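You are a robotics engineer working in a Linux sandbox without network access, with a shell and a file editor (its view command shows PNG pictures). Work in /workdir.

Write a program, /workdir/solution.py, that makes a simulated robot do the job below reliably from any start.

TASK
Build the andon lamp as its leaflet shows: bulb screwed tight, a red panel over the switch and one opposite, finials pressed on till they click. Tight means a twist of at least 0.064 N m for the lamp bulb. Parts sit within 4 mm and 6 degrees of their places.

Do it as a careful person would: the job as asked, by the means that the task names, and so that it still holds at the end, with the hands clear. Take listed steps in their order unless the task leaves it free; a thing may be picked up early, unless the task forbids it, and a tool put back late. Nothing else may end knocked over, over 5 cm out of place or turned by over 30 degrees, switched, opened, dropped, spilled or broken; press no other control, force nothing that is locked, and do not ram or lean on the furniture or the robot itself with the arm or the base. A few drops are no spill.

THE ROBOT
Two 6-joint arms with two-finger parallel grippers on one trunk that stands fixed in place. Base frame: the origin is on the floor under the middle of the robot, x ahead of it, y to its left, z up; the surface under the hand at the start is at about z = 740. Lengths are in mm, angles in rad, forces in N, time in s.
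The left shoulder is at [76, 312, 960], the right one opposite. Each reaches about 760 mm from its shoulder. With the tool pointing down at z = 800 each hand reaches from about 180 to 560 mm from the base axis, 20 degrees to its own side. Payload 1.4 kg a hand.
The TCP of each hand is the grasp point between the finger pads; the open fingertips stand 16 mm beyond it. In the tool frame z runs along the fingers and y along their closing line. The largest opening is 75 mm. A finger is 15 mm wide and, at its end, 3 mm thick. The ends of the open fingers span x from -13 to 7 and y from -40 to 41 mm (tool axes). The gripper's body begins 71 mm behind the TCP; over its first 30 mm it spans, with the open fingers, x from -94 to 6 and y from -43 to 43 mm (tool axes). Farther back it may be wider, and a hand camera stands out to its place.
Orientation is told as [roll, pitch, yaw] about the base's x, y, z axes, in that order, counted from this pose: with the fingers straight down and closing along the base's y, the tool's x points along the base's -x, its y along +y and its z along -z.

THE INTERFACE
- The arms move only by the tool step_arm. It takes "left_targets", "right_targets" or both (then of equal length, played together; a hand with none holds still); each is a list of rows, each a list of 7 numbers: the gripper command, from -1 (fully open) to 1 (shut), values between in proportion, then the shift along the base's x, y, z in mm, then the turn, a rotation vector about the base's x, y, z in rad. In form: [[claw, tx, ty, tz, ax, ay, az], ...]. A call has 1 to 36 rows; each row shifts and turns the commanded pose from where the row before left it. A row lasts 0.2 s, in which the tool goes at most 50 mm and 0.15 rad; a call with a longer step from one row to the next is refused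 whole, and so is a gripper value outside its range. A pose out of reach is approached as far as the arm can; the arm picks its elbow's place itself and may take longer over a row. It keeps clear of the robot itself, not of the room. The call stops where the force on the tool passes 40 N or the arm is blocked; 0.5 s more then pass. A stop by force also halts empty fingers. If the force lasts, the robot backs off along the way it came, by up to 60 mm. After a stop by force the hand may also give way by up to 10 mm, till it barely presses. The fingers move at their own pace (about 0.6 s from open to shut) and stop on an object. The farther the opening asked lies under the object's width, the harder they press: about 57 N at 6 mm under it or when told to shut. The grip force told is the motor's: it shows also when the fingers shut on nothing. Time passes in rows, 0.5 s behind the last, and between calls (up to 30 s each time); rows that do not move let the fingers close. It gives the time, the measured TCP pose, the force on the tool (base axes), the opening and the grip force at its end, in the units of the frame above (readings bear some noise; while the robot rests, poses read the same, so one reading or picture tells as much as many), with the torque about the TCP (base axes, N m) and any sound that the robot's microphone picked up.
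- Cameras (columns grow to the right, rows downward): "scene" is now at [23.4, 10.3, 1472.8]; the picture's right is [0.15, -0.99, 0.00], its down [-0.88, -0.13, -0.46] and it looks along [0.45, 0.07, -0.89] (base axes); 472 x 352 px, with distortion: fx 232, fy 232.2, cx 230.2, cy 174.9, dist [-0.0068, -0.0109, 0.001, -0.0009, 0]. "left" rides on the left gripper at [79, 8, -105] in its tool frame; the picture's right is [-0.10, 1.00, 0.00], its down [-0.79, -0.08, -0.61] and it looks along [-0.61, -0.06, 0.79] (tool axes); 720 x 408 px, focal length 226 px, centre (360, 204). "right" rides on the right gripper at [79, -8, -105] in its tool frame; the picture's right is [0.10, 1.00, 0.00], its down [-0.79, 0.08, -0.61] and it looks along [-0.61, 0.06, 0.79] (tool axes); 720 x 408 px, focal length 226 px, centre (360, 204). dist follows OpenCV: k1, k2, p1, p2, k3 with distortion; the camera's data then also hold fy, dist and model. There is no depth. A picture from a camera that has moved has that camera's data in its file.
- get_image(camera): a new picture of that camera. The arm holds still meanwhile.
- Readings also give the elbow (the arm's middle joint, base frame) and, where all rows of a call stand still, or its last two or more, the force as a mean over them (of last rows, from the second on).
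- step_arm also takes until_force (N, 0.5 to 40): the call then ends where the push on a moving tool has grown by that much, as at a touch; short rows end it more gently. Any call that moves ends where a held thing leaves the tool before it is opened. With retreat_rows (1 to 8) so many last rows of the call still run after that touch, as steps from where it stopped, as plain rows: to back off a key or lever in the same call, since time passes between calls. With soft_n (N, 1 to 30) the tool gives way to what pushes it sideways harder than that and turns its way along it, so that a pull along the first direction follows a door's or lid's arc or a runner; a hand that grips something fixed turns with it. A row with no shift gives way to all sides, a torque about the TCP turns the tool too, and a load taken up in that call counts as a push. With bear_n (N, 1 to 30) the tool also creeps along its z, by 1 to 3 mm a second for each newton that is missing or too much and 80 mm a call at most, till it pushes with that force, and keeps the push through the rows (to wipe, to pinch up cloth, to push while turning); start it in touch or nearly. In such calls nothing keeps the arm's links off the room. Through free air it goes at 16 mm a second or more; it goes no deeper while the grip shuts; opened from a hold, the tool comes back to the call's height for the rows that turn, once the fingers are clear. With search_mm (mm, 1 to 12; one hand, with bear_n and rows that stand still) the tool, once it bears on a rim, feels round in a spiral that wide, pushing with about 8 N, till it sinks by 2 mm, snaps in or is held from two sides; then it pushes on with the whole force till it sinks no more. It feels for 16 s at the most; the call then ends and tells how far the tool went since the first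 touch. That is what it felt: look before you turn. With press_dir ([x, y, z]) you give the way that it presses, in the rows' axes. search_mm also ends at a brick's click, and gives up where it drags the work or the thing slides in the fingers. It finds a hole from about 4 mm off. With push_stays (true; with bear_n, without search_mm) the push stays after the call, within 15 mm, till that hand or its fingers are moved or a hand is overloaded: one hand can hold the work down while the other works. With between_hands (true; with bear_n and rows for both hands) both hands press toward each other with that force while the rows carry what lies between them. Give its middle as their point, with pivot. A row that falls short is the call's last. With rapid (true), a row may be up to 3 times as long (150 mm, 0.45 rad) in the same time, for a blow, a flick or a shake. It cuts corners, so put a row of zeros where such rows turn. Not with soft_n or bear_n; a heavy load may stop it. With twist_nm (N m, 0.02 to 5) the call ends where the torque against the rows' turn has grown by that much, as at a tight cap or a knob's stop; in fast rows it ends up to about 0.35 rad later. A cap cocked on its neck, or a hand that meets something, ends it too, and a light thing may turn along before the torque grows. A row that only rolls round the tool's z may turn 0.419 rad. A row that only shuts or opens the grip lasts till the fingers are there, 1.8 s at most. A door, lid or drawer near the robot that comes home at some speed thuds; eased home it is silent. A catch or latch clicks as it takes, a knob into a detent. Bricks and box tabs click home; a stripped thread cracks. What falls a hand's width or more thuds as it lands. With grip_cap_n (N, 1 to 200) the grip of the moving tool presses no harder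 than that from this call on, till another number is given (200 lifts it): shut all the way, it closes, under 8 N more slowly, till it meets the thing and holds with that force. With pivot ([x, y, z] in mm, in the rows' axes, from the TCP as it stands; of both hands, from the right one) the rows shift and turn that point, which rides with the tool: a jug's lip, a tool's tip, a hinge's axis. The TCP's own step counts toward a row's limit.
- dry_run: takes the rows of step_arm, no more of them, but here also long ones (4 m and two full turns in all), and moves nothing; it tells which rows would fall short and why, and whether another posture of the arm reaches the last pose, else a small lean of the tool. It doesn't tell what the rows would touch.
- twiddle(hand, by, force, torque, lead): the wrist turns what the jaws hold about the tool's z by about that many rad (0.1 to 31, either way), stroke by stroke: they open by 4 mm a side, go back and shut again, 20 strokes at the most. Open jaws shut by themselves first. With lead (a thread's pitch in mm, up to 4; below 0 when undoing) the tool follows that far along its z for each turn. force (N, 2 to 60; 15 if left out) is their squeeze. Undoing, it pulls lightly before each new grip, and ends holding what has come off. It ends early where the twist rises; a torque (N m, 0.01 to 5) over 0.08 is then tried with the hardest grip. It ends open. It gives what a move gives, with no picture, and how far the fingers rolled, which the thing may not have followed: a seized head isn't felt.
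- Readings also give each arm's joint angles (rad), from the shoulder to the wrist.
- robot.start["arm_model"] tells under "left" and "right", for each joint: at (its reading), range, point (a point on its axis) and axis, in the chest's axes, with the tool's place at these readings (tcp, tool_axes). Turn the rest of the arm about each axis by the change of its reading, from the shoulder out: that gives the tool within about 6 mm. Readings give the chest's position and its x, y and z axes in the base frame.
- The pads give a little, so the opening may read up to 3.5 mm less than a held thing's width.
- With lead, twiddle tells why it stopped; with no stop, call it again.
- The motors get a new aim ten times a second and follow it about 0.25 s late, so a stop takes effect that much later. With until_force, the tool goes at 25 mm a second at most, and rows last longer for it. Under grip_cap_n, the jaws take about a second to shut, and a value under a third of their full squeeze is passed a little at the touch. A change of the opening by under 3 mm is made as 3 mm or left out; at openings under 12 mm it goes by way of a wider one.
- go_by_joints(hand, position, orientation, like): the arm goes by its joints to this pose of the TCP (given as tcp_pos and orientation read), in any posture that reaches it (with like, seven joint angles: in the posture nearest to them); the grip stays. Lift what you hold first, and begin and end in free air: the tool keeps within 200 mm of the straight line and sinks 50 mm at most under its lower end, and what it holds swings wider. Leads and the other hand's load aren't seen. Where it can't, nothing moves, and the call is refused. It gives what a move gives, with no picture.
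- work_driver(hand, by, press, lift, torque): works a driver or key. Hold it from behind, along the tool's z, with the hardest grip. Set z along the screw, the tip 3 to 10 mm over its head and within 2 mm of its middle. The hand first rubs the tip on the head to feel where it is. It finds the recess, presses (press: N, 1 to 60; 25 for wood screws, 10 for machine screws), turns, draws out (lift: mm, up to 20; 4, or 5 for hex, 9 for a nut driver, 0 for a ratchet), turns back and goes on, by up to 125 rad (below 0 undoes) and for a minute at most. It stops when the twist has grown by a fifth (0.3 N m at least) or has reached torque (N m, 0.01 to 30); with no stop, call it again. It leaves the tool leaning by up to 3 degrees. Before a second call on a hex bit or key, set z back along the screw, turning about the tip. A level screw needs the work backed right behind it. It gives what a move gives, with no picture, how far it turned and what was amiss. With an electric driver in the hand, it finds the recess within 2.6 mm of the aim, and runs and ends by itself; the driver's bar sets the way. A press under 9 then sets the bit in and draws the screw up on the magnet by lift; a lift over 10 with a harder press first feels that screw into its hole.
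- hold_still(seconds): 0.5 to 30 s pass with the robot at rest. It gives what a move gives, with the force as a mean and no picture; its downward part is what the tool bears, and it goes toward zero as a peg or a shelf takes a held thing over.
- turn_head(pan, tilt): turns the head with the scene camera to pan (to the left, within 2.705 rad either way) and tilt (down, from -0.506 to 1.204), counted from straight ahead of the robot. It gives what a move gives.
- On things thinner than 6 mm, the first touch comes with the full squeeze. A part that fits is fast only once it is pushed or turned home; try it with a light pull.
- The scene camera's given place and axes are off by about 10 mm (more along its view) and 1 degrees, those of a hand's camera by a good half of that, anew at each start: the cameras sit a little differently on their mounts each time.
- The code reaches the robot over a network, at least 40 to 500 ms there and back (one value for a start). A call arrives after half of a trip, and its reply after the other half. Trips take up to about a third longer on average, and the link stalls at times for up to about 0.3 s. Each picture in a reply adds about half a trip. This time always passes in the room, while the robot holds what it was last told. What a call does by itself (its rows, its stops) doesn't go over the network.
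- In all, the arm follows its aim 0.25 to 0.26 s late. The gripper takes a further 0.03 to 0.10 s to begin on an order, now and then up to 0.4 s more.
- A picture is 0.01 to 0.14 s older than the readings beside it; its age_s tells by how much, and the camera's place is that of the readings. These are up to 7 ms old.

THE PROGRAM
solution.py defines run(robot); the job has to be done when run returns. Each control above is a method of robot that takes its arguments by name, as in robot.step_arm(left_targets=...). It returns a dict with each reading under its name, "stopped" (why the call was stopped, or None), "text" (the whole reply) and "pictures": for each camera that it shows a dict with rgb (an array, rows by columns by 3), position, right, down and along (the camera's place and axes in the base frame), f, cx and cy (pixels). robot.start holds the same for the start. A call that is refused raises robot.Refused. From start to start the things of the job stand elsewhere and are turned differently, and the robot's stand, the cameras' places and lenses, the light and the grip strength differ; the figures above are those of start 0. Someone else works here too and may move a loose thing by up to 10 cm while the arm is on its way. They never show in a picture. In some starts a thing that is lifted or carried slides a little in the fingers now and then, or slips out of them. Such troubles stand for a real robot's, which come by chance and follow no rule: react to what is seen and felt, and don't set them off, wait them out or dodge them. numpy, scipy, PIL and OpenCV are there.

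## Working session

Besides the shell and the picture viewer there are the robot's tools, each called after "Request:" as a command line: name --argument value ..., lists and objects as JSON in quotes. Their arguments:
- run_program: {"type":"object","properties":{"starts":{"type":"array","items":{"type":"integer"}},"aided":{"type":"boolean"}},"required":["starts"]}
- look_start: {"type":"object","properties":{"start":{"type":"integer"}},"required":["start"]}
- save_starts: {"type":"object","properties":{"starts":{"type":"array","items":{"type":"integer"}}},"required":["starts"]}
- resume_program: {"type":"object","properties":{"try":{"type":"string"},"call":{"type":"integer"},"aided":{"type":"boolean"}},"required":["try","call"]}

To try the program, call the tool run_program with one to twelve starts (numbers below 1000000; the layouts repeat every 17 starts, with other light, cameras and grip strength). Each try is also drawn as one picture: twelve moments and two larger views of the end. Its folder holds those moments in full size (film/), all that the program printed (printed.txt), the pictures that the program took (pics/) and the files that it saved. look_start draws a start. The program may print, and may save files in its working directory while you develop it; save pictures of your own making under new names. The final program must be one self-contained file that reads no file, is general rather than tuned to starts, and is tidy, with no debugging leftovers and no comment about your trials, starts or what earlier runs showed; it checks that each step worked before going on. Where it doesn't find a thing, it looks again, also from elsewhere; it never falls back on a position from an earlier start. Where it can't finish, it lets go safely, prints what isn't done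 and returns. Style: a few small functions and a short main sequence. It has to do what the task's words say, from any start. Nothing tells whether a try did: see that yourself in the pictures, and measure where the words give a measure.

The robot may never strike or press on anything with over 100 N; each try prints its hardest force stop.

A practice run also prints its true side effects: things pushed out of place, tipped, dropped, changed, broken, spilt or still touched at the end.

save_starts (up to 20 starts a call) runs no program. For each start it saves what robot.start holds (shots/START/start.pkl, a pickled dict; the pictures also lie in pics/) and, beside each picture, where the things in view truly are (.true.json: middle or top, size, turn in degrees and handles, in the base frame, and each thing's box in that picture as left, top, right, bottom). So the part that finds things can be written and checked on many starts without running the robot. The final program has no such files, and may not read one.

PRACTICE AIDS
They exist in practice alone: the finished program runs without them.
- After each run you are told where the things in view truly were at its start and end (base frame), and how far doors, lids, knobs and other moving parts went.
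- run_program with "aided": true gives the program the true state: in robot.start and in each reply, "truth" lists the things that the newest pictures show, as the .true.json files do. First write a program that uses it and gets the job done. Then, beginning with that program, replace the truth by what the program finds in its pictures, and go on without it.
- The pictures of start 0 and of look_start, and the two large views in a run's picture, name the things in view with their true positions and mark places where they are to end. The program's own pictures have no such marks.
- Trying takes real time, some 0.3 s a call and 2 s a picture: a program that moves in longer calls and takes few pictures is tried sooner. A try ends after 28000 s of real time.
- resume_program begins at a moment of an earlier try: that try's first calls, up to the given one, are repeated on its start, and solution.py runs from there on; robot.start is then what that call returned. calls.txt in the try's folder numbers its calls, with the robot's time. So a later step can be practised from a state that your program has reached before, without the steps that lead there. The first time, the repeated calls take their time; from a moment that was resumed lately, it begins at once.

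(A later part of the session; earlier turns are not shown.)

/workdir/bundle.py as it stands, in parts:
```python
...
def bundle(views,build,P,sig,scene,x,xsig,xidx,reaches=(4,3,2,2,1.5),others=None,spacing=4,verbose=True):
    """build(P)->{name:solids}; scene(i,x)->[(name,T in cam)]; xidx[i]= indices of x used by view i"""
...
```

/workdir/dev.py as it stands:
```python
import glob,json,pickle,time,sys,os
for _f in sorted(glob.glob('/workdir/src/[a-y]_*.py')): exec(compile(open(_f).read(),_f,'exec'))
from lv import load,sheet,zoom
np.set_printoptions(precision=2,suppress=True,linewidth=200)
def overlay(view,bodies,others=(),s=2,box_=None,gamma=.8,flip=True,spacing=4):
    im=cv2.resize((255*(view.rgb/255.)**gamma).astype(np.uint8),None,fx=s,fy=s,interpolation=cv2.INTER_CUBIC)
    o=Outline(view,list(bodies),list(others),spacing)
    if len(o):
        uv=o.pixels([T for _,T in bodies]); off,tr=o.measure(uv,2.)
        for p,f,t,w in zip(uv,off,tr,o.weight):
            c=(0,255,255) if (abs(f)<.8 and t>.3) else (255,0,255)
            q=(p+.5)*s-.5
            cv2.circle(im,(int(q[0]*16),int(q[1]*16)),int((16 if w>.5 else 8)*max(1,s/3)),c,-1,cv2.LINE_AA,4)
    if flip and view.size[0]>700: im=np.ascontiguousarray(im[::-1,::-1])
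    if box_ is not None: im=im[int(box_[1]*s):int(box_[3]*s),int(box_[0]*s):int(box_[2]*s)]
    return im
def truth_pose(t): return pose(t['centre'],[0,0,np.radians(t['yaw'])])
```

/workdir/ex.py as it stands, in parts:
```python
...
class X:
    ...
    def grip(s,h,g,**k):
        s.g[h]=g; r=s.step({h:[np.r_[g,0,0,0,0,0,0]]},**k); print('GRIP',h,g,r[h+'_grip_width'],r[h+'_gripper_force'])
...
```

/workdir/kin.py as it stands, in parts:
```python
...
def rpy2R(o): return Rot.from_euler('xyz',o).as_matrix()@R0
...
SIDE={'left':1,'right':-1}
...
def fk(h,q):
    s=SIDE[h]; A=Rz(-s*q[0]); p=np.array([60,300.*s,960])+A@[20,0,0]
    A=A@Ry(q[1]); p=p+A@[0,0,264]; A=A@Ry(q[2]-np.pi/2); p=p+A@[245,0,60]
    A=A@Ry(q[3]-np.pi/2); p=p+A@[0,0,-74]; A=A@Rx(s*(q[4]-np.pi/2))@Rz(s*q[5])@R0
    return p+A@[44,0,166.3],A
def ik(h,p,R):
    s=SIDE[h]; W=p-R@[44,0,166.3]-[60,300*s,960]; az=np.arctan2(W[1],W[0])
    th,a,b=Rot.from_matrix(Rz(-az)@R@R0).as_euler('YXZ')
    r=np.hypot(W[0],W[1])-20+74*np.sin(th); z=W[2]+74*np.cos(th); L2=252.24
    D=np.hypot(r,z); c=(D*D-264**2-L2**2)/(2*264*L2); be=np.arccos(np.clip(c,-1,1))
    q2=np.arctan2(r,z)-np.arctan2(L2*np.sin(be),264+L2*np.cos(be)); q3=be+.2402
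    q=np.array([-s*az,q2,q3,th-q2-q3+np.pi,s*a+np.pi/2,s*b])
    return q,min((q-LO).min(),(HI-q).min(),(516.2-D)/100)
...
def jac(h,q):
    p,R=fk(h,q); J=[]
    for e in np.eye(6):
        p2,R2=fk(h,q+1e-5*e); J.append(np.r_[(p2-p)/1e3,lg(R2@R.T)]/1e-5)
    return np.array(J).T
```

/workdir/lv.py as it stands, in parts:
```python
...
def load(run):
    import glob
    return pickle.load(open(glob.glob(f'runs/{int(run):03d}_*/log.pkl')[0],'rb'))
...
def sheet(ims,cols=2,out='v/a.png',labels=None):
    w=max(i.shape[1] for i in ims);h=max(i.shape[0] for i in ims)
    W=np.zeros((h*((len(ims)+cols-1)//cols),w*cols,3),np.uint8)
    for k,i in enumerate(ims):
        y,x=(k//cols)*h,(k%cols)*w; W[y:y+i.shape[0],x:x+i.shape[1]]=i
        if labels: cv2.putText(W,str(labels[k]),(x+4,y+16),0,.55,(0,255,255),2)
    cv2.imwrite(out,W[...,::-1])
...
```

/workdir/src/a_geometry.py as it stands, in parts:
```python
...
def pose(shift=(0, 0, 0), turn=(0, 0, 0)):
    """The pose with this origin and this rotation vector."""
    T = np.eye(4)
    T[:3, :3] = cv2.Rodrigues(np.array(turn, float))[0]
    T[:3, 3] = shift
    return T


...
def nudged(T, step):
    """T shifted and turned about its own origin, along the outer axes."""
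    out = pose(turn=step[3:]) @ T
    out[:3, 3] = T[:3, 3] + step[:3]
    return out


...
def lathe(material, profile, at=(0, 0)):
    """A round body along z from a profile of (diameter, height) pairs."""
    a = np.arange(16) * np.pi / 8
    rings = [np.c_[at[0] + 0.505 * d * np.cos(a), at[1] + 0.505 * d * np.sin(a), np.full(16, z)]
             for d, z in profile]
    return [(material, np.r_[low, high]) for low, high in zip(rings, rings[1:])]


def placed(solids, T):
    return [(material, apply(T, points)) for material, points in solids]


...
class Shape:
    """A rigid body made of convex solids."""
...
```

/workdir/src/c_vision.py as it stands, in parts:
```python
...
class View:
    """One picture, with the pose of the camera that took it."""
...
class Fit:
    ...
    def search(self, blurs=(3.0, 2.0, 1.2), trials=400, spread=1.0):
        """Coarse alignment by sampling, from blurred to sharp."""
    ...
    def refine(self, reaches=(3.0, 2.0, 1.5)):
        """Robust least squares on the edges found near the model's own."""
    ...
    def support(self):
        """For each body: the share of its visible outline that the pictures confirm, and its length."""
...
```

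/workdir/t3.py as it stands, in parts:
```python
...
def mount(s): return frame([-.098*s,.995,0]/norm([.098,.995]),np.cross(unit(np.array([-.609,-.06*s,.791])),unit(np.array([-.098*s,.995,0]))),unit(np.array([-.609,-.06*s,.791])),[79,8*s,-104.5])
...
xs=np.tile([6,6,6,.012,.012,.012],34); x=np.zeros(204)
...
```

View /workdir/v/a.png

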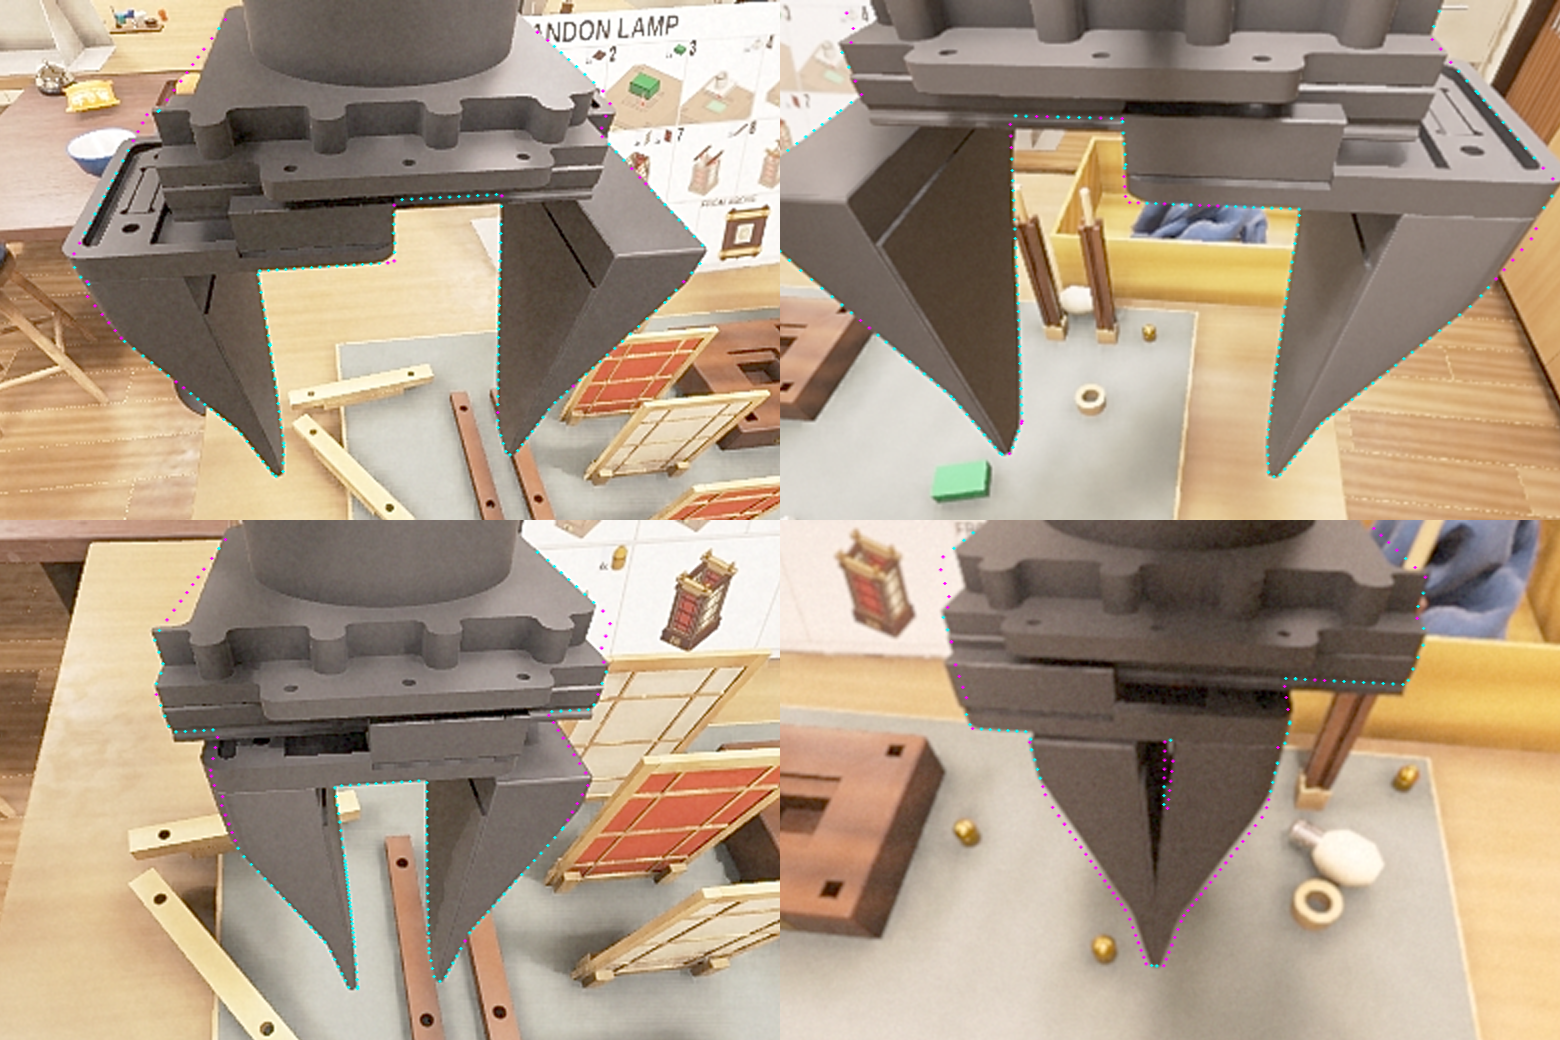

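```bash
cd /workdir; cat > t4.py <<'E'
from bundle import *
import t3
GP,gx=pickle.load(open('grip.pkl','rb')); GS={k:Shape(s) for k,s in t3.build(GP).items()}
def hand_mask(p):
    h=p['cam']
    if h=='scene': return []
    s=1 if h=='left' else -1; C=inv(nudged(t3.mount(s),gx[:6] if s==1 else gx[6:12])); w=p['st'][h+'_grip_width']
    return [(GS[h+'A'],C@pose([0,s*w/2,0])),(GS[h+'B'],C@pose([0,-s*w/2,0])),(GS[h+'body'],C),(t3.MOTOR,C)]
O=pose([-450,-50,-751])
P=dict(bw=69,bh=32,S=54,sk=5.6,rc=29,rd=5,kx=16,ky=24,kd=23,x0=-218,x1=118,y0=-437,y1=437,fw=3,fz=0,pw=9.5,p0=14,p1=140,pin=7,stw=12,sth=14,
  rh=54,rhd=8,lip=42,lipw=18,rgx=-35,rgy=-350,rgo=30,rgi=17,rgh=14,hp=6,hd=27,hi=17,fr=8,rk=33,rkw=7,rkh=12,rk0=3,rk1=13,bx=0,by=0,swz0=6,swz1=26,swy=22,lz=11,gw=2.6)
sig={k:2 for k in P}; sig.update(rgx=8,rgy=8,x0=5,x1=5,y0=5,y1=5,lip=4,rk=5)
def build(P):
    globals().update(P); D={}
    base=box('dark',(-bw,-rc),2*bw,(0,bh))+box('dark',(rc,bw),2*bw,(0,bh))+box('dark',2*rc,(-bw,-rc),(0,bh))+box('dark',2*rc,(rc,bw),(0,bh))
    base+=box('post',(-rc,-kx),2*rc,(0,bh-rd))+box('post',(kx,rc),2*rc,(0,bh-rd))+box('post',2*kx,(-rc,-ky),(0,bh-rd))+box('post',2*kx,(ky,rc),(0,bh-rd))+box('post',2*kx,2*ky,(0,bh-kd))
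    for a in(-S,S):
        for b in(-S,S): base+=box('hole',(a-sk,a+sk),(b-sk,b+sk),(bh-1,bh+.02))
    base+=box('brass',(-bw-.5,-bw),2*swy,(swz0,swz1))
    D['base']=placed(base,pose([bx,by,0]))
    board=box('felt',(x0,x1),(y0,y1),(-1,0))+box('light',(x0-fw,x1+fw),(y0-fw,y1+fw),(-11,fz-1.01))
    for k in range(4): board+=placed(box('light',2*stw,2*stw,(0,sth)),pose([65,-170-60*k,0]))
    for k in range(4):
        for a in(-1,1):
            for b in(-1,1): board+=placed(box('light',sorted((a*rk0,a*rk1)),2*rkw,(0,rkh)),pose([-167+70*k,170+b*rk,0]))
    board+=lathe('light',[(rgo,0),(rgo,rgh)],(rgx,rgy))+lathe('post',[(rgi,rgh-1),(rgi,rgh+.02)],(rgx,rgy))
    D['board']=board
    D['lamp post']=placed(box('post',2*pw,2*pw,(p0,p1))+lathe('light',[(pin,p1),(pin,176)]),pose([0,0,-88]))
    hole=lambda z:sum([lathe('hole',[(rhd,z-1),(rhd,z+.02)],(a,0)) for a in(-rh,rh)],[])
    D['plain rail']=box('dark',156,18,11)+hole(5.5)
    D['lipped rail']=box('light',156,18,(11-lz,11))+box('light',2*lip,lipw,(-11,11-lz))+hole(11)
    D['battery pack']=box('green',46,30,17)
    D['bulb holder']=box('white',56,56,(-15.5,-15.5+hp))+lathe('white',[(hd,-15.5+hp),(hd,15.5)])+lathe('post',[(hi,14),(hi,15.52)])
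    for c in('red','cream'): D[c+' lamp panel']=box('light',99,4,124)+(box(c,99-2*fr,4.04,124-2*fr) if c=='red' else [])
    return D
tr=[t for t in json.load(open('shots/0/pics/000_scene.true.json'))['things'] if t['name'] in build(P)]
pics=load(4); pics=pics[:9]+pics[12:]+[load(5)[i] for i in (0,4,8,9,11)]
views=[View(p) for p in pics]
for v in views: v.pose=v.told=O@v.told
n=len(views); xs=np.r_[np.tile([8,8,8,.04,.04,.04],n),np.concatenate([[2,.3,.3,.003,.03,.005] if 'panel' in t['name'] else [.4,.4,.3,.004,.004,.008] for t in tr])]; x=np.zeros(len(xs))
cam=lambda i,x:nudged(views[i].told,x[6*i:6*i+6])
def scene(i,x):
    C=inv(cam(i,x)); return [('base',C),('board',C)]+[(t['name'],C@nudged(O@truth_pose(t),x[6*(n+k):][:6])) for k,t in enumerate(tr)]
TABLE=Shape(box('table',(-280,300),(-560,560),(-40,-11)))
others=lambda i,x:hand_mask(pics[i])+[(TABLE,inv(cam(i,x)))]
if __name__=='__main__':
  for rep in range(2):
    Sh={k:Shape(s) for k,s in build(P).items()}
    for i in range(n):
        def m(y):
            x2=x.copy(); x2[6*i:6*i+6]=y; return [[(Sh[k],T) for k,T in scene(i,x2)]]
        f=Fit([views[i]],m,[others(i,x)],xs[:6]).search((5.,3.,2.,1.2)).refine(); x[6*i:6*i+6]=f.x
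        if rep: s,l=f.support(); print(i,pics[i]['cam'],f.x[:3],np.degrees(f.x[3:]),'%.2f'%(s@l/l.sum()))
    P,x=bundle(views,build,P,sig,scene,x,xs,[list(range(6*i,6*i+6))+list(range(6*n,len(xs))) for i in range(n)],others=others,reaches=(5,3,2,1.5),spacing=6,verbose=rep)
  pickle.dump((P,x),open('scene.pkl','wb'))
  Sh={k:Shape(s) for k,s in build(P).items()}
  sheet([overlay(views[i],[(Sh[k],T) for k,T in scene(i,x)],others(i,x),1.3,None,.7) for i in (1,6,10,16,21,24)],2)
E
time python3 t4.py
```

```text
0 right [-3.44 -1.17  4.08] [-1.81 -0.26  0.02] 0.59
1 right [-4.68 -2.26  1.36] [-1.76 -0.04 -0.35] 0.54
2 right [-4.8  -2.83 -1.72] [-1.65 -0.18 -0.51] 0.63
3 right [-0.52 -3.07  5.08] [-2.12 -1.02  0.08] 0.56
4 right [-7.05  1.51  2.08] [-1.44  0.43  0.08] 0.64
5 right [-7.77  1.59 -0.07] [-1.14  0.51 -0.46] 0.67
6 right [-8.46  2.04 -0.33] [-1.17  0.52 -0.51] 0.65
7 right [-7.41  1.23  1.6 ] [-1.23  0.51 -0.35] 0.63
8 right [-5.4   0.36  3.95] [-1.5   0.56 -0.1 ] 0.61
9 right [-2.93 -1.21  3.67] [-1.56 -0.42  0.16] 0.55
10 right [-2.27 -4.96  3.97] [-2.05 -0.9  -0.27] 0.61
11 right [-4.95  1.1   4.53] [-1.15  0.29  0.4 ] 0.55
12 scene [ 8.95  3.17 -1.55] [ 1.48 -0.53 -0.22] 0.59
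13 left [-1.34  7.22 12.81] [-0.25  0.85 -1.  ] 0.68
14 left [-1.55  7.11 13.34] [-0.09  0.97 -1.03] 0.66
15 left [-5.71  2.27 12.2 ] [-0.5   1.1  -1.27] 0.73
16 left [-7.9  -7.71 10.93] [-0.91  1.44 -0.64] 0.55
17 left [-8.8   3.14  8.57] [ 0.18  1.12 -0.89] 0.72
18 left [-4.95  7.62  9.29] [ 0.34  0.77 -0.69] 0.66
19 left [ 5.33  6.17 11.42] [ 0.04  0.44 -0.94] 0.68
20 left [ 8.04  3.39 11.71] [ 0.67  0.47 -1.  ] 0.59
21 left [-0.83  6.95 12.36] [ 0.56  0.87 -1.31] 0.75
22 left [ 6.38  7.04 12.16] [ 1.    0.58 -0.93] 0.70
23 left [ 9.34  6.63 10.53] [ 1.02  0.64 -0.94] 0.70
24 left [ 9.28  7.37 11.33] [ 1.17  0.73 -1.  ] 0.73
25 left [-0.54  6.39 11.98] [ 0.22  0.68 -1.29] 0.66
26 left [ 2.5   7.7  12.26] [-0.5   0.44 -0.95] 0.71
27 right [-3.07  0.56  3.9 ] [-1.35 -0.11  0.41] 0.52
28 left [ 7.67  6.87 10.99] [ 1.29  0.04 -0.81] 0.72
29 right [-5.6   1.18  2.51] [-1.42  0.13 -0.05] 0.58
30 right [-1.3  -2.25  5.98] [-2.12 -1.48 -0.11] 0.54
reach 5 n 15332 inl 0.85 med 0.22
reach 3 n 15023 inl 0.89 med 0.20
reach 2 n 15013 inl 0.90 med 0.19
reach 1.5 n 14997 inl 0.92 med 0.18
bw=71.28(0.04) bh=35.34(0.07) S=54.94(0.07) sk=5.91(0.06) rc=28.46(0.06) rd=5.61(0.13) kx=15.20(0.10) ky=22.98(0.17) kd=22.78(0.25) x0=-216.14(0.10) x1=114.66(0.14) y0=-444.91(0.23) y1=446.09(0.15) fw=3.43(0.08) fz=-2.38(0.15) pw=9.23(0.02) p0=20.35(0.20) p1=144.48(0.18) pin=6.97(0.12) stw=10.59(0.05) sth=18.62(0.21) rh=54.99(0.08) rhd=8.08(0.10) lip=44.45(0.27) lipw=18.89(0.32) rgx=-29.70(0.19) rgy=-350.32(0.17) rgo=30.41(0.20) rgi=17.02(0.23) rgh=13.90(0.17) hp=9.21(0.20) hd=26.52(0.22) hi=17.05(0.36) fr=8.00(0.08) rk=37.99(0.09) rkw=5.79(0.09) rkh=19.32(0.13) rk0=1.25(0.14) rk1=6.74(0.11) bx=-10.10(0.10) by=-0.05(0.08) swz0=7.14(0.27) swz1=26.00(2.00) swy=22.14(0.42) lz=10.60(0.17) gw=2.60(2.00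)
real	0m55.646s
user	0m58.385s
sys	0m2.340s
```

View /workdir/v/a.png

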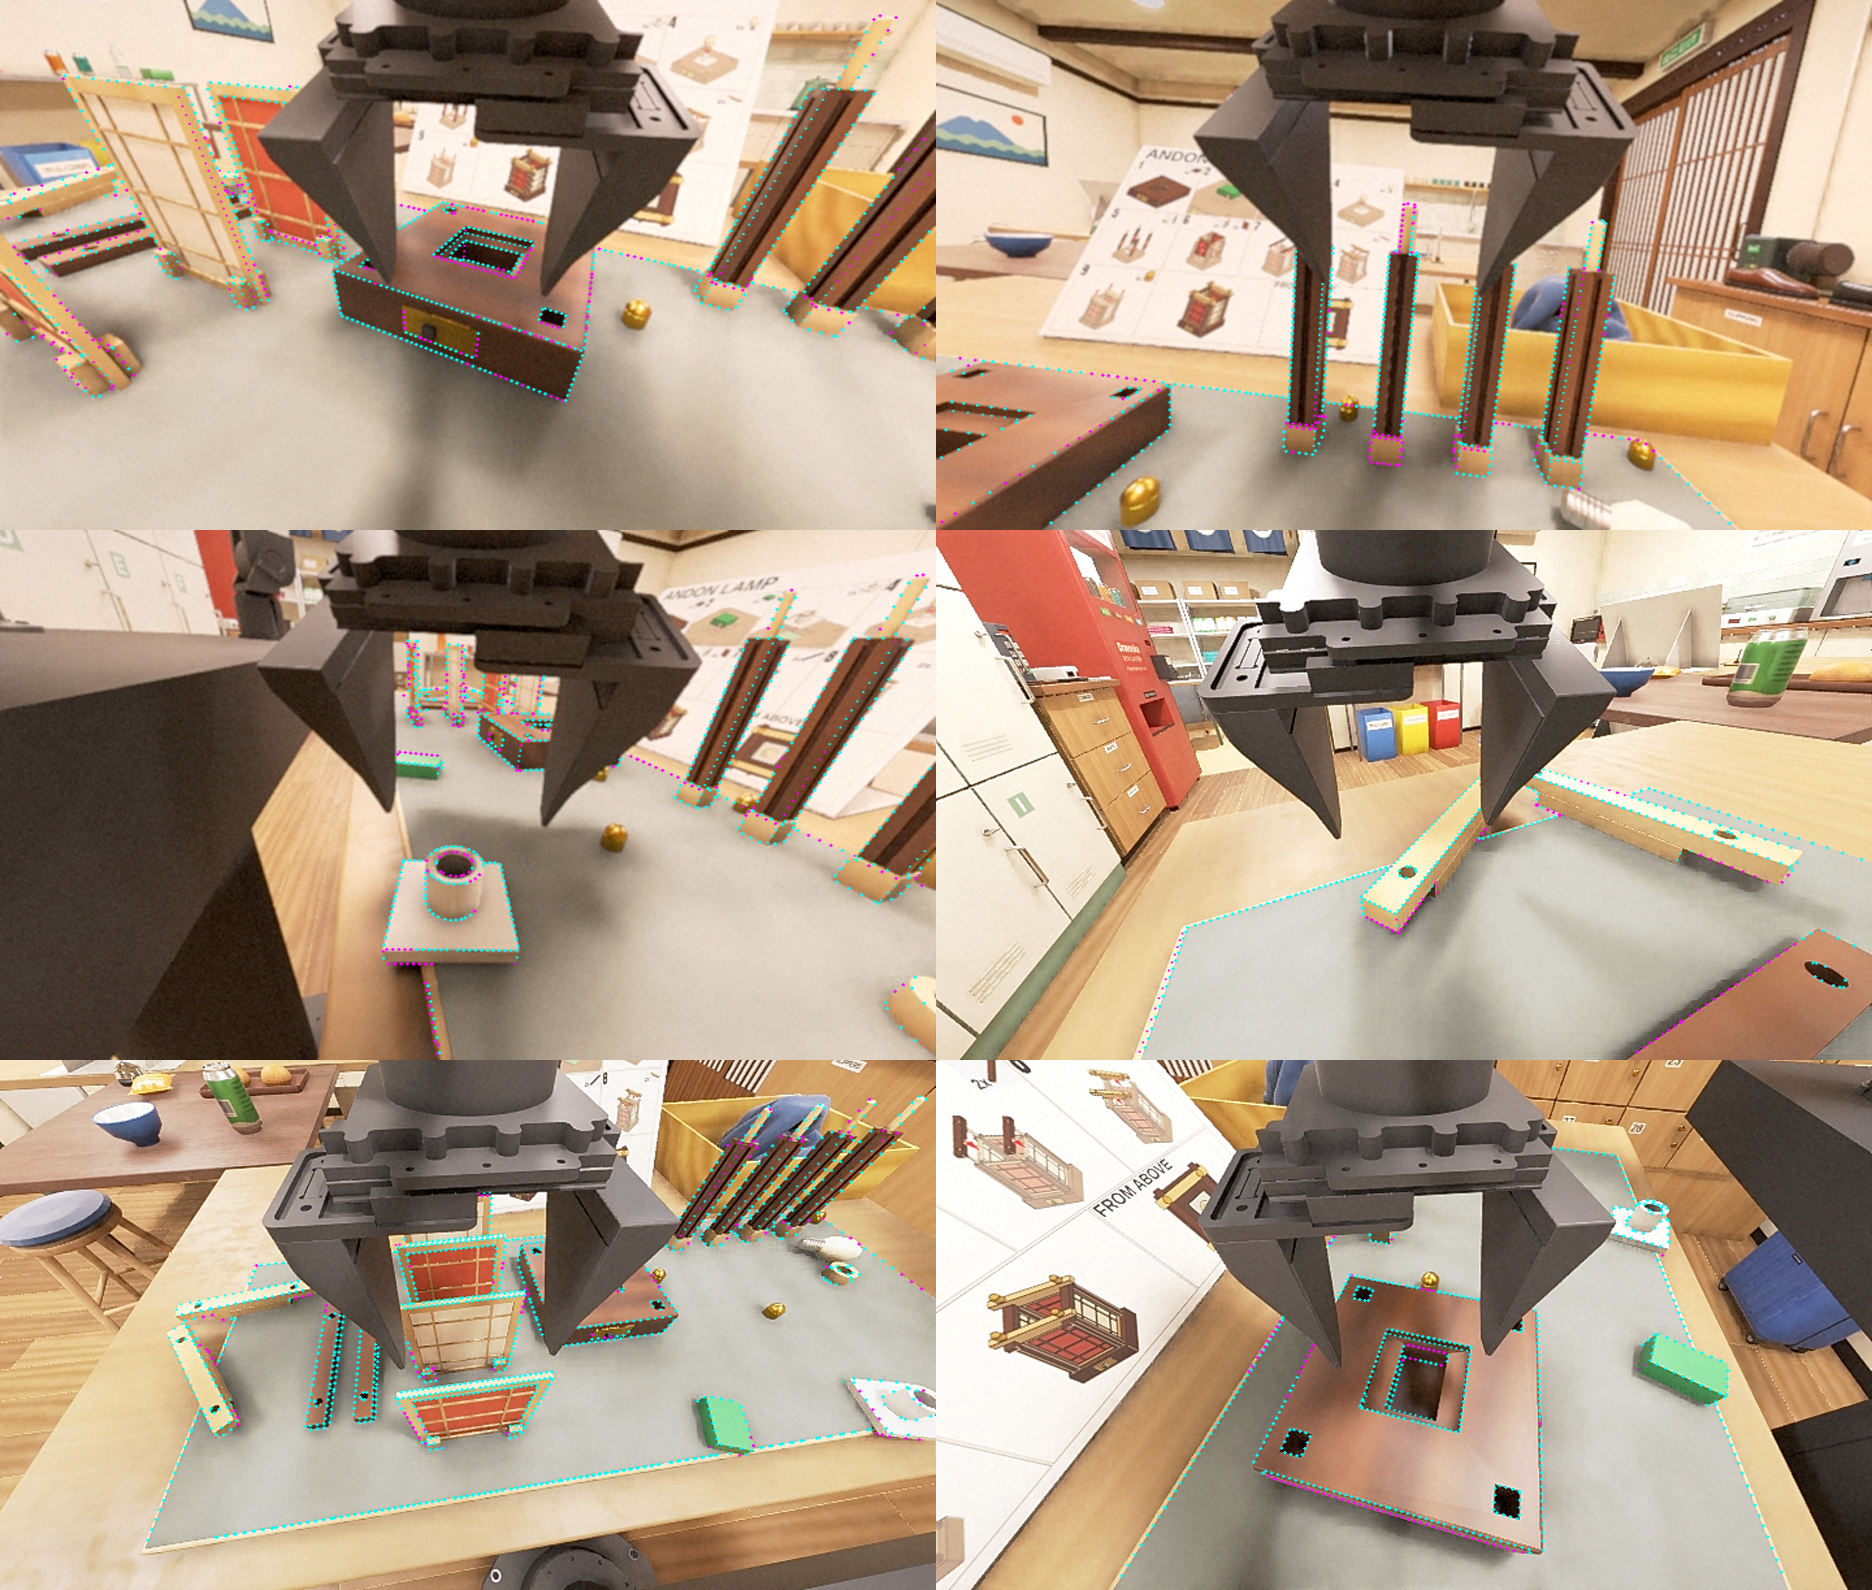

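```bash
cd /workdir
cat > t5.py <<'E'
from t4 import *
import kin
from scipy.optimize import least_squares
P,x=pickle.load(open('scene.pkl','rb'))
def T_of(p,R): T=np.eye(4); T[:3,:3]=R; T[:3,3]=p; return T
for h,s in kin.SIDE.items():
    I=[i for i in range(n) if pics[i]['cam']==h and i!=16]
    Q=[kin.ik(h,np.array(pics[i]['st'][h+'_tcp_pos']),kin.rpy2R(pics[i]['st'][h+'_orientation']))[0] for i in I]
    C=[inv(O)@cam(i,x) for i in I]
    M0=nudged(t3.mount(s),gx[:6] if s==1 else gx[6:12])
    for mode in ('off','off+base','off+grav'):
        def pred(th,q):
            J=kin.jac(h,q); g=J[2]*th[18:24]
            return pose(th[12:15],th[15:18])@T_of(*kin.fk(h,q+th[:6]+g))@nudged(M0,th[6:12])
        sg=np.r_[[.03]*6,[2]*3,[.01]*3,[1e-4]*3 if mode=='off' else [3]*3,[1e-7]*3 if mode!='off+base' else [.003]*3,[.05 if 'grav' in mode else 1e-6]*6]
        f=lambda y:np.r_[np.concatenate([gap(pred(y*sg,q)@inv(M0),c@inv(M0))/[.4,.4,.4,.002,.002,.002] for q,c in zip(Q,C)]),y]
        r=least_squares(f,np.zeros(24)); th=r.x*sg; res=r.fun[:-24].reshape(-1,6)*[.4,.4,.4,2,2,2]
        print(h,mode,'dq mrad',th[:6]*1e3,'mount',th[6:9],th[9:12]*1e3,'base',th[12:15],th[15:18]*1e3,'g',th[18:]*1e3,'\n   rms',res.std(0))
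    print(res)
E
python3 t5.py; python3 -c "
import json
print({(t['name'],tuple(t['size'])) for s in range(17) for t in json.load(open(f'shots/{s}/pics/000_scene.true.json'))['things']})"
```

```text
left off dq mrad [-0.7   9.21 -5.1   2.22 -1.18 -9.49] mount [ 0.12 -0.34 -3.16] [0.32 7.61 2.17] base [ 0. -0.  0.] [ 0.  0. -0.] g [-0. -0. -0. -0.  0.  0.] 
   rms [1.09 1.8  0.73 4.63 3.54 2.37]
left off+base dq mrad [ -4.9    6.41   7.1    7.12  -3.64 -10.67] mount [ 0.6  -0.34 -2.77] [-2.97  1.84  2.45] base [11.1   1.95 -1.98] [ 2.29 -8.02 -3.16] g [ 0. -0. -0. -0. -0. -0.] 
   rms [0.6  0.7  0.58 2.07 3.63 2.25]
left off+grav dq mrad [ -0.98 -18.66  12.94   4.77  -1.87 -10.46] mount [ 0.25 -0.19 -0.64] [-2.23  4.92  1.84] base [ 4.97 -0.36  1.23] [ 0. -0.  0.] g [ -0.   -36.24  -0.96 -33.36 -19.72  -0.28] 
   rms [0.57 0.76 0.62 3.88 2.39 2.26]
[[-0.73  0.88  0.29 -2.35 -0.83  0.14]
 [-0.16  0.8   0.71 -1.37 -0.96  0.69]
 [ 0.21 -1.01 -0.13 -2.71 -0.45 -2.72]
 [ 0.68 -0.78  1.16 -0.61 -4.51 -1.96]
 [-0.24  0.8  -0.33 -2.05  0.04  3.03]
 [ 0.56 -0.33  0.26 -4.81 -2.2   1.26]
 [-0.54 -0.39 -0.05  0.74  3.15  0.15]
 [-0.55 -0.85 -0.46  5.72  1.1  -4.99]
 [-0.02 -0.53  1.09  3.72 -3.46  1.07]
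 [ 0.95 -0.22 -0.48  0.04 -3.35 -0.01]
 [ 0.09  1.43 -0.92  6.46  2.82  0.83]
 [-0.53 -0.69 -0.06  2.23  0.07 -2.92]
 [ 0.98  0.8  -0.81 -4.86 -4.99  2.11]
 [-0.61  0.09 -0.25  7.38 -1.64  3.03]]
right off dq mrad [ 6.04  1.97  3.4  -3.07 18.98 -2.9 ] mount [-0.27  0.32 -1.98] [ 2.    1.16 -1.27] base [ 0.  0. -0.] [-0. -0.  0.] g [ 0. -0. -0. -0. -0. -0.] 
   rms [1.03 1.18 0.99 5.27 4.25 3.8 ]
right off+base dq mrad [ 0.15  7.34  2.54  0.03 12.53 -3.86] mount [-1.16  0.11 -4.21] [ 0.81  4.04 -0.54] base [11.57 -1.87 -5.49] [ -2.45 -13.26   3.33] g [ 0. -0. -0. -0. -0. -0.] 
   rms [0.43 1.09 0.65 2.54 4.04 2.7 ]
right off+grav dq mrad [  5.85 -39.01  26.29   1.18  23.5   -4.21] mount [-1.69 -0.12 -4.08] [-2.47  3.74  0.26] base [ 1.48  1.9  -5.03] [-0. -0.  0.] g [  0.   -73.42  60.37 -44.47 -18.64   6.02] 
   rms [0.69 1.03 0.85 3.92 2.91 3.74]
[[-0.02 -0.65  0.13 -0.3  -2.97 -5.71]
 [ 0.34 -1.75 -1.56 -5.16  2.2  -1.42]
 [ 1.24 -1.14 -1.67 -6.68 -2.11 -1.64]
 [ 0.67  0.01  0.78 -2.27 -3.17  5.7 ]
 [-1.19  1.46 -0.38 -0.28  1.06  4.59]
 [-0.1   1.16  0.67  1.35 -3.85  4.61]
 [-0.59  1.31 -0.15  0.22 -2.68  3.88]
 [ 0.69  0.42  1.38  2.53 -5.93  3.47]
 [-0.08 -1.71  1.31  1.82 -1.32 -2.63]
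 [ 0.27 -0.5  -0.37 -1.97  0.82 -2.74]
 [-0.56 -0.04  0.52 -4.34  1.31  0.69]
 [ 0.2   0.02 -0.05  8.81  1.37 -1.08]
 [ 0.88 -0.55 -0.33  1.81 -5.59 -5.49]
 [-0.77  1.32  0.1  -2.96  3.02 -0.96]
 [-0.94  0.67 -0.48 -6.56 -5.55 -4.88]]
{('brass finial', (16.0, 16.0, 19.0)), ('battery pack', (46.0, 30.0, 17.0)), ('lipped rail', (156.0, 18.0, 22.0)), ('lamp bulb', (32.0, 32.0, 64.0)), ('red lamp panel', (99.0, 4.0, 124.0)), ('plain rail', (156.0, 18.0, 11.0)), ('cream lamp panel', (99.0, 4.0, 124.0)), ('bulb holder', (56.0, 56.0, 31.0)), ('lamp post', (19.0, 19.0, 176.0))}
```

```bash
cd /workdir && ls -la . src runs && cat src/a_geometry.py
```

```text
.:
total 100
drwxr-xr-x  9 agent agent 4096 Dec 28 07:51 .
drwxr-xr-x 22 root  root  4096 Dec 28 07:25 ..
drwxr-xr-x  2 agent agent 4096 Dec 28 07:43 __pycache__
-rw-r--r--  1 agent agent 2857 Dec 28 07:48 bundle.py
-rw-r--r--  1 agent agent 1052 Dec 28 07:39 dev.py
-rw-r--r--  1 agent agent 2536 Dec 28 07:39 ex.py
-rw-r--r--  1 agent agent 2712 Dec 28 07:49 grip.pkl
-rw-r--r--  1 agent agent 1749 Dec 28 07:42 kin.py
-rw-r--r--  1 agent agent 1480 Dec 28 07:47 lv.py
-rw-r--r--  1 agent agent  998 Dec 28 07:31 mont.py
drwxr-xr-x  2 agent agent 4096 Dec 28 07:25 pics
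-rw-r--r--  1 agent agent  737 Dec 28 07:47 pl.py
drwxr-xr-x  7 agent agent 4096 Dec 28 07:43 runs
-rw-r--r--  1 agent agent 3453 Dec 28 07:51 scene.pkl
drwxr-xr-x 19 agent agent 4096 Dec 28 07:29 shots
-rw-r--r--  1 agent agent 1506 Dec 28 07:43 solution.py
drwxr-xr-x  2 agent agent 4096 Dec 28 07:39 src
drwxr-xr-x  3 agent agent 4096 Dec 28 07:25 start0
-rw-r--r--  1 agent agent 1187 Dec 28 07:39 t1.py
-rw-r--r--  1 agent agent 1691 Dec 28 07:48 t2.py
-rw-r--r--  1 agent agent 2831 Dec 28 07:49 t3.py
-rw-r--r--  1 agent agent 4083 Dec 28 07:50 t4.py
-rw-r--r--  1 agent agent 1207 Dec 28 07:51 t5.py
drwxr-xr-x  2 agent agent 4096 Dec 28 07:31 v

runs:
total 28
drwxr-xr-x 7 agent agent 4096 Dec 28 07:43 .
drwxr-xr-x 9 agent agent 4096 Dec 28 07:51 ..
drwxr-xr-x 3 agent agent 4096 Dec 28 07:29 002_start1
drwxr-xr-x 4 agent agent 4096 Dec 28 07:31 003_start0
drwxr-xr-x 4 agent agent 4096 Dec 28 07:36 004_start0
drwxr-xr-x 4 agent agent 4096 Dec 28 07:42 005_start0
drwxr-xr-x 4 agent agent 4096 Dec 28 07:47 006_start0

src:
total 32
drwxr-xr-x 2 agent agent  4096 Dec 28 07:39 .
drwxr-xr-x 9 agent agent  4096 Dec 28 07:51 ..
-rw-r--r-- 1 agent agent  4213 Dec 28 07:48 a_geometry.py
-rw-r--r-- 1 agent agent 12380 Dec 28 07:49 c_vision.py
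"""Builds the andon lamp with two soft, uncalibrated arms.

Everything is measured by fitting solid models to the edges in the pictures.
Poses are 4x4 matrices in mm.  The world frame stands on the board under the
middle of the lamp base, with z up and the switch on the -x side.
"""
import itertools

import cv2
import numpy as np
from scipy.spatial import ConvexHull
from scipy.spatial.transform import Rotation

# ---------------------------------------------------------------- poses

inv = np.linalg.inv
norm = np.linalg.norm
X, Y, Z = np.eye(3)


def pose(shift=(0, 0, 0), turn=(0, 0, 0)):
    """The pose with this origin and this rotation vector."""
    T = np.eye(4)
    T[:3, :3] = cv2.Rodrigues(np.array(turn, float))[0]
    T[:3, 3] = shift
    return T


def twist(T):
    """Shift and rotation vector of a pose, as six numbers."""
    return np.r_[T[:3, 3], Rotation.from_matrix(T[:3, :3]).as_rotvec()]


def nudged(T, step):
    """T shifted and turned about its own origin, along the outer axes."""
    out = pose(turn=step[3:]) @ T
    out[:3, 3] = T[:3, 3] + step[:3]
    return out


def gap(A, B):
    """The step that nudges A onto B."""
    return np.r_[B[:3, 3] - A[:3, 3], twist(B @ inv(A))[3:]]


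def raised(T, height):
    return pose(height * Z) @ T


def frame(x, y, z, origin):
    T = np.eye(4)
    T[:3] = np.column_stack([x, y, z, origin])
    return T


def apply(T, points):
    return points @ T[:3, :3].T + T[:3, 3]


def unit(v):
    return v / np.maximum(norm(v, axis=-1, keepdims=True), 1e-9)


# ---------------------------------------------------------------- solids

COLOURS = dict(
    room=(170, 140, 110), table=(215, 170, 110), felt=(150, 150, 135), dark=(125, 70, 48),
    light=(228, 185, 115), hole=(25, 15, 10), green=(60, 170, 70), white=(225, 205, 190),
    glass=(235, 215, 175), steel=(160, 140, 125), brass=(170, 110, 20), red=(205, 60, 30),
    cream=(220, 190, 150), black=(52, 46, 46), post=(95, 52, 38))
MATERIAL = {name: i for i, name in enumerate(COLOURS)}
LOG_COLOUR = np.log(np.array(list(COLOURS.values())) + 25.0)
MAX_FACES = 18


def box(material, x, y, z):
    """A block; each span is (from, to), or a width that is centred on zero."""
    spans = [(-s / 2, s / 2) if np.isscalar(s) else s for s in (x, y, z)]
    return [(material, np.array(list(itertools.product(*spans)), float))]


def lathe(material, profile, at=(0, 0)):
    """A round body along z from a profile of (diameter, height) pairs."""
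    a = np.arange(16) * np.pi / 8
    rings = [np.c_[at[0] + 0.505 * d * np.cos(a), at[1] + 0.505 * d * np.sin(a), np.full(16, z)]
             for d, z in profile]
    return [(material, np.r_[low, high]) for low, high in zip(rings, rings[1:])]


def placed(solids, T):
    return [(material, apply(T, points)) for material, points in solids]


def faces_and_edges(points):
    """Planes of a convex hull, and its edges with the normals on their two sides."""
    hull = ConvexHull(points)
    _, first, face = np.unique(hull.equations.round(4) + 0.0, axis=0,
                               return_index=True, return_inverse=True)
    planes, face, edges = hull.equations[first], face.ravel(), []
    for i, k in itertools.product(range(len(face)), range(3)):
        j = hull.neighbors[i, k]
        if face[i] < face[j]:
            a, b = points[np.delete(hull.simplices[i], k)]
            stops = np.linspace(a, b, int(norm(b - a) // 50) + 2)
            edges += [[*ends, *planes[[face[i], face[j]], :3]] for ends in zip(stops, stops[1:])]
    return planes, edges


class Shape:
    """A rigid body made of convex solids."""

    def __init__(self, solids):
        self.solids = solids
        hulls = [faces_and_edges(points) for _, points in solids]
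        self.planes = np.array([np.resize(planes, (MAX_FACES, 4)) for planes, _ in hulls])
        self.edges = np.array([edge for _, edges in hulls for edge in edges])
        self.material = np.array([MATERIAL[material] for material, _ in solids])
        self.corners = np.array([box(None, *zip(p.min(0), p.max(0)))[0][1] for _, p in solids])
        self.points = np.concatenate([points for _, points in solids])

    def planes_at(self, T):
        return self.planes @ inv(T)
```

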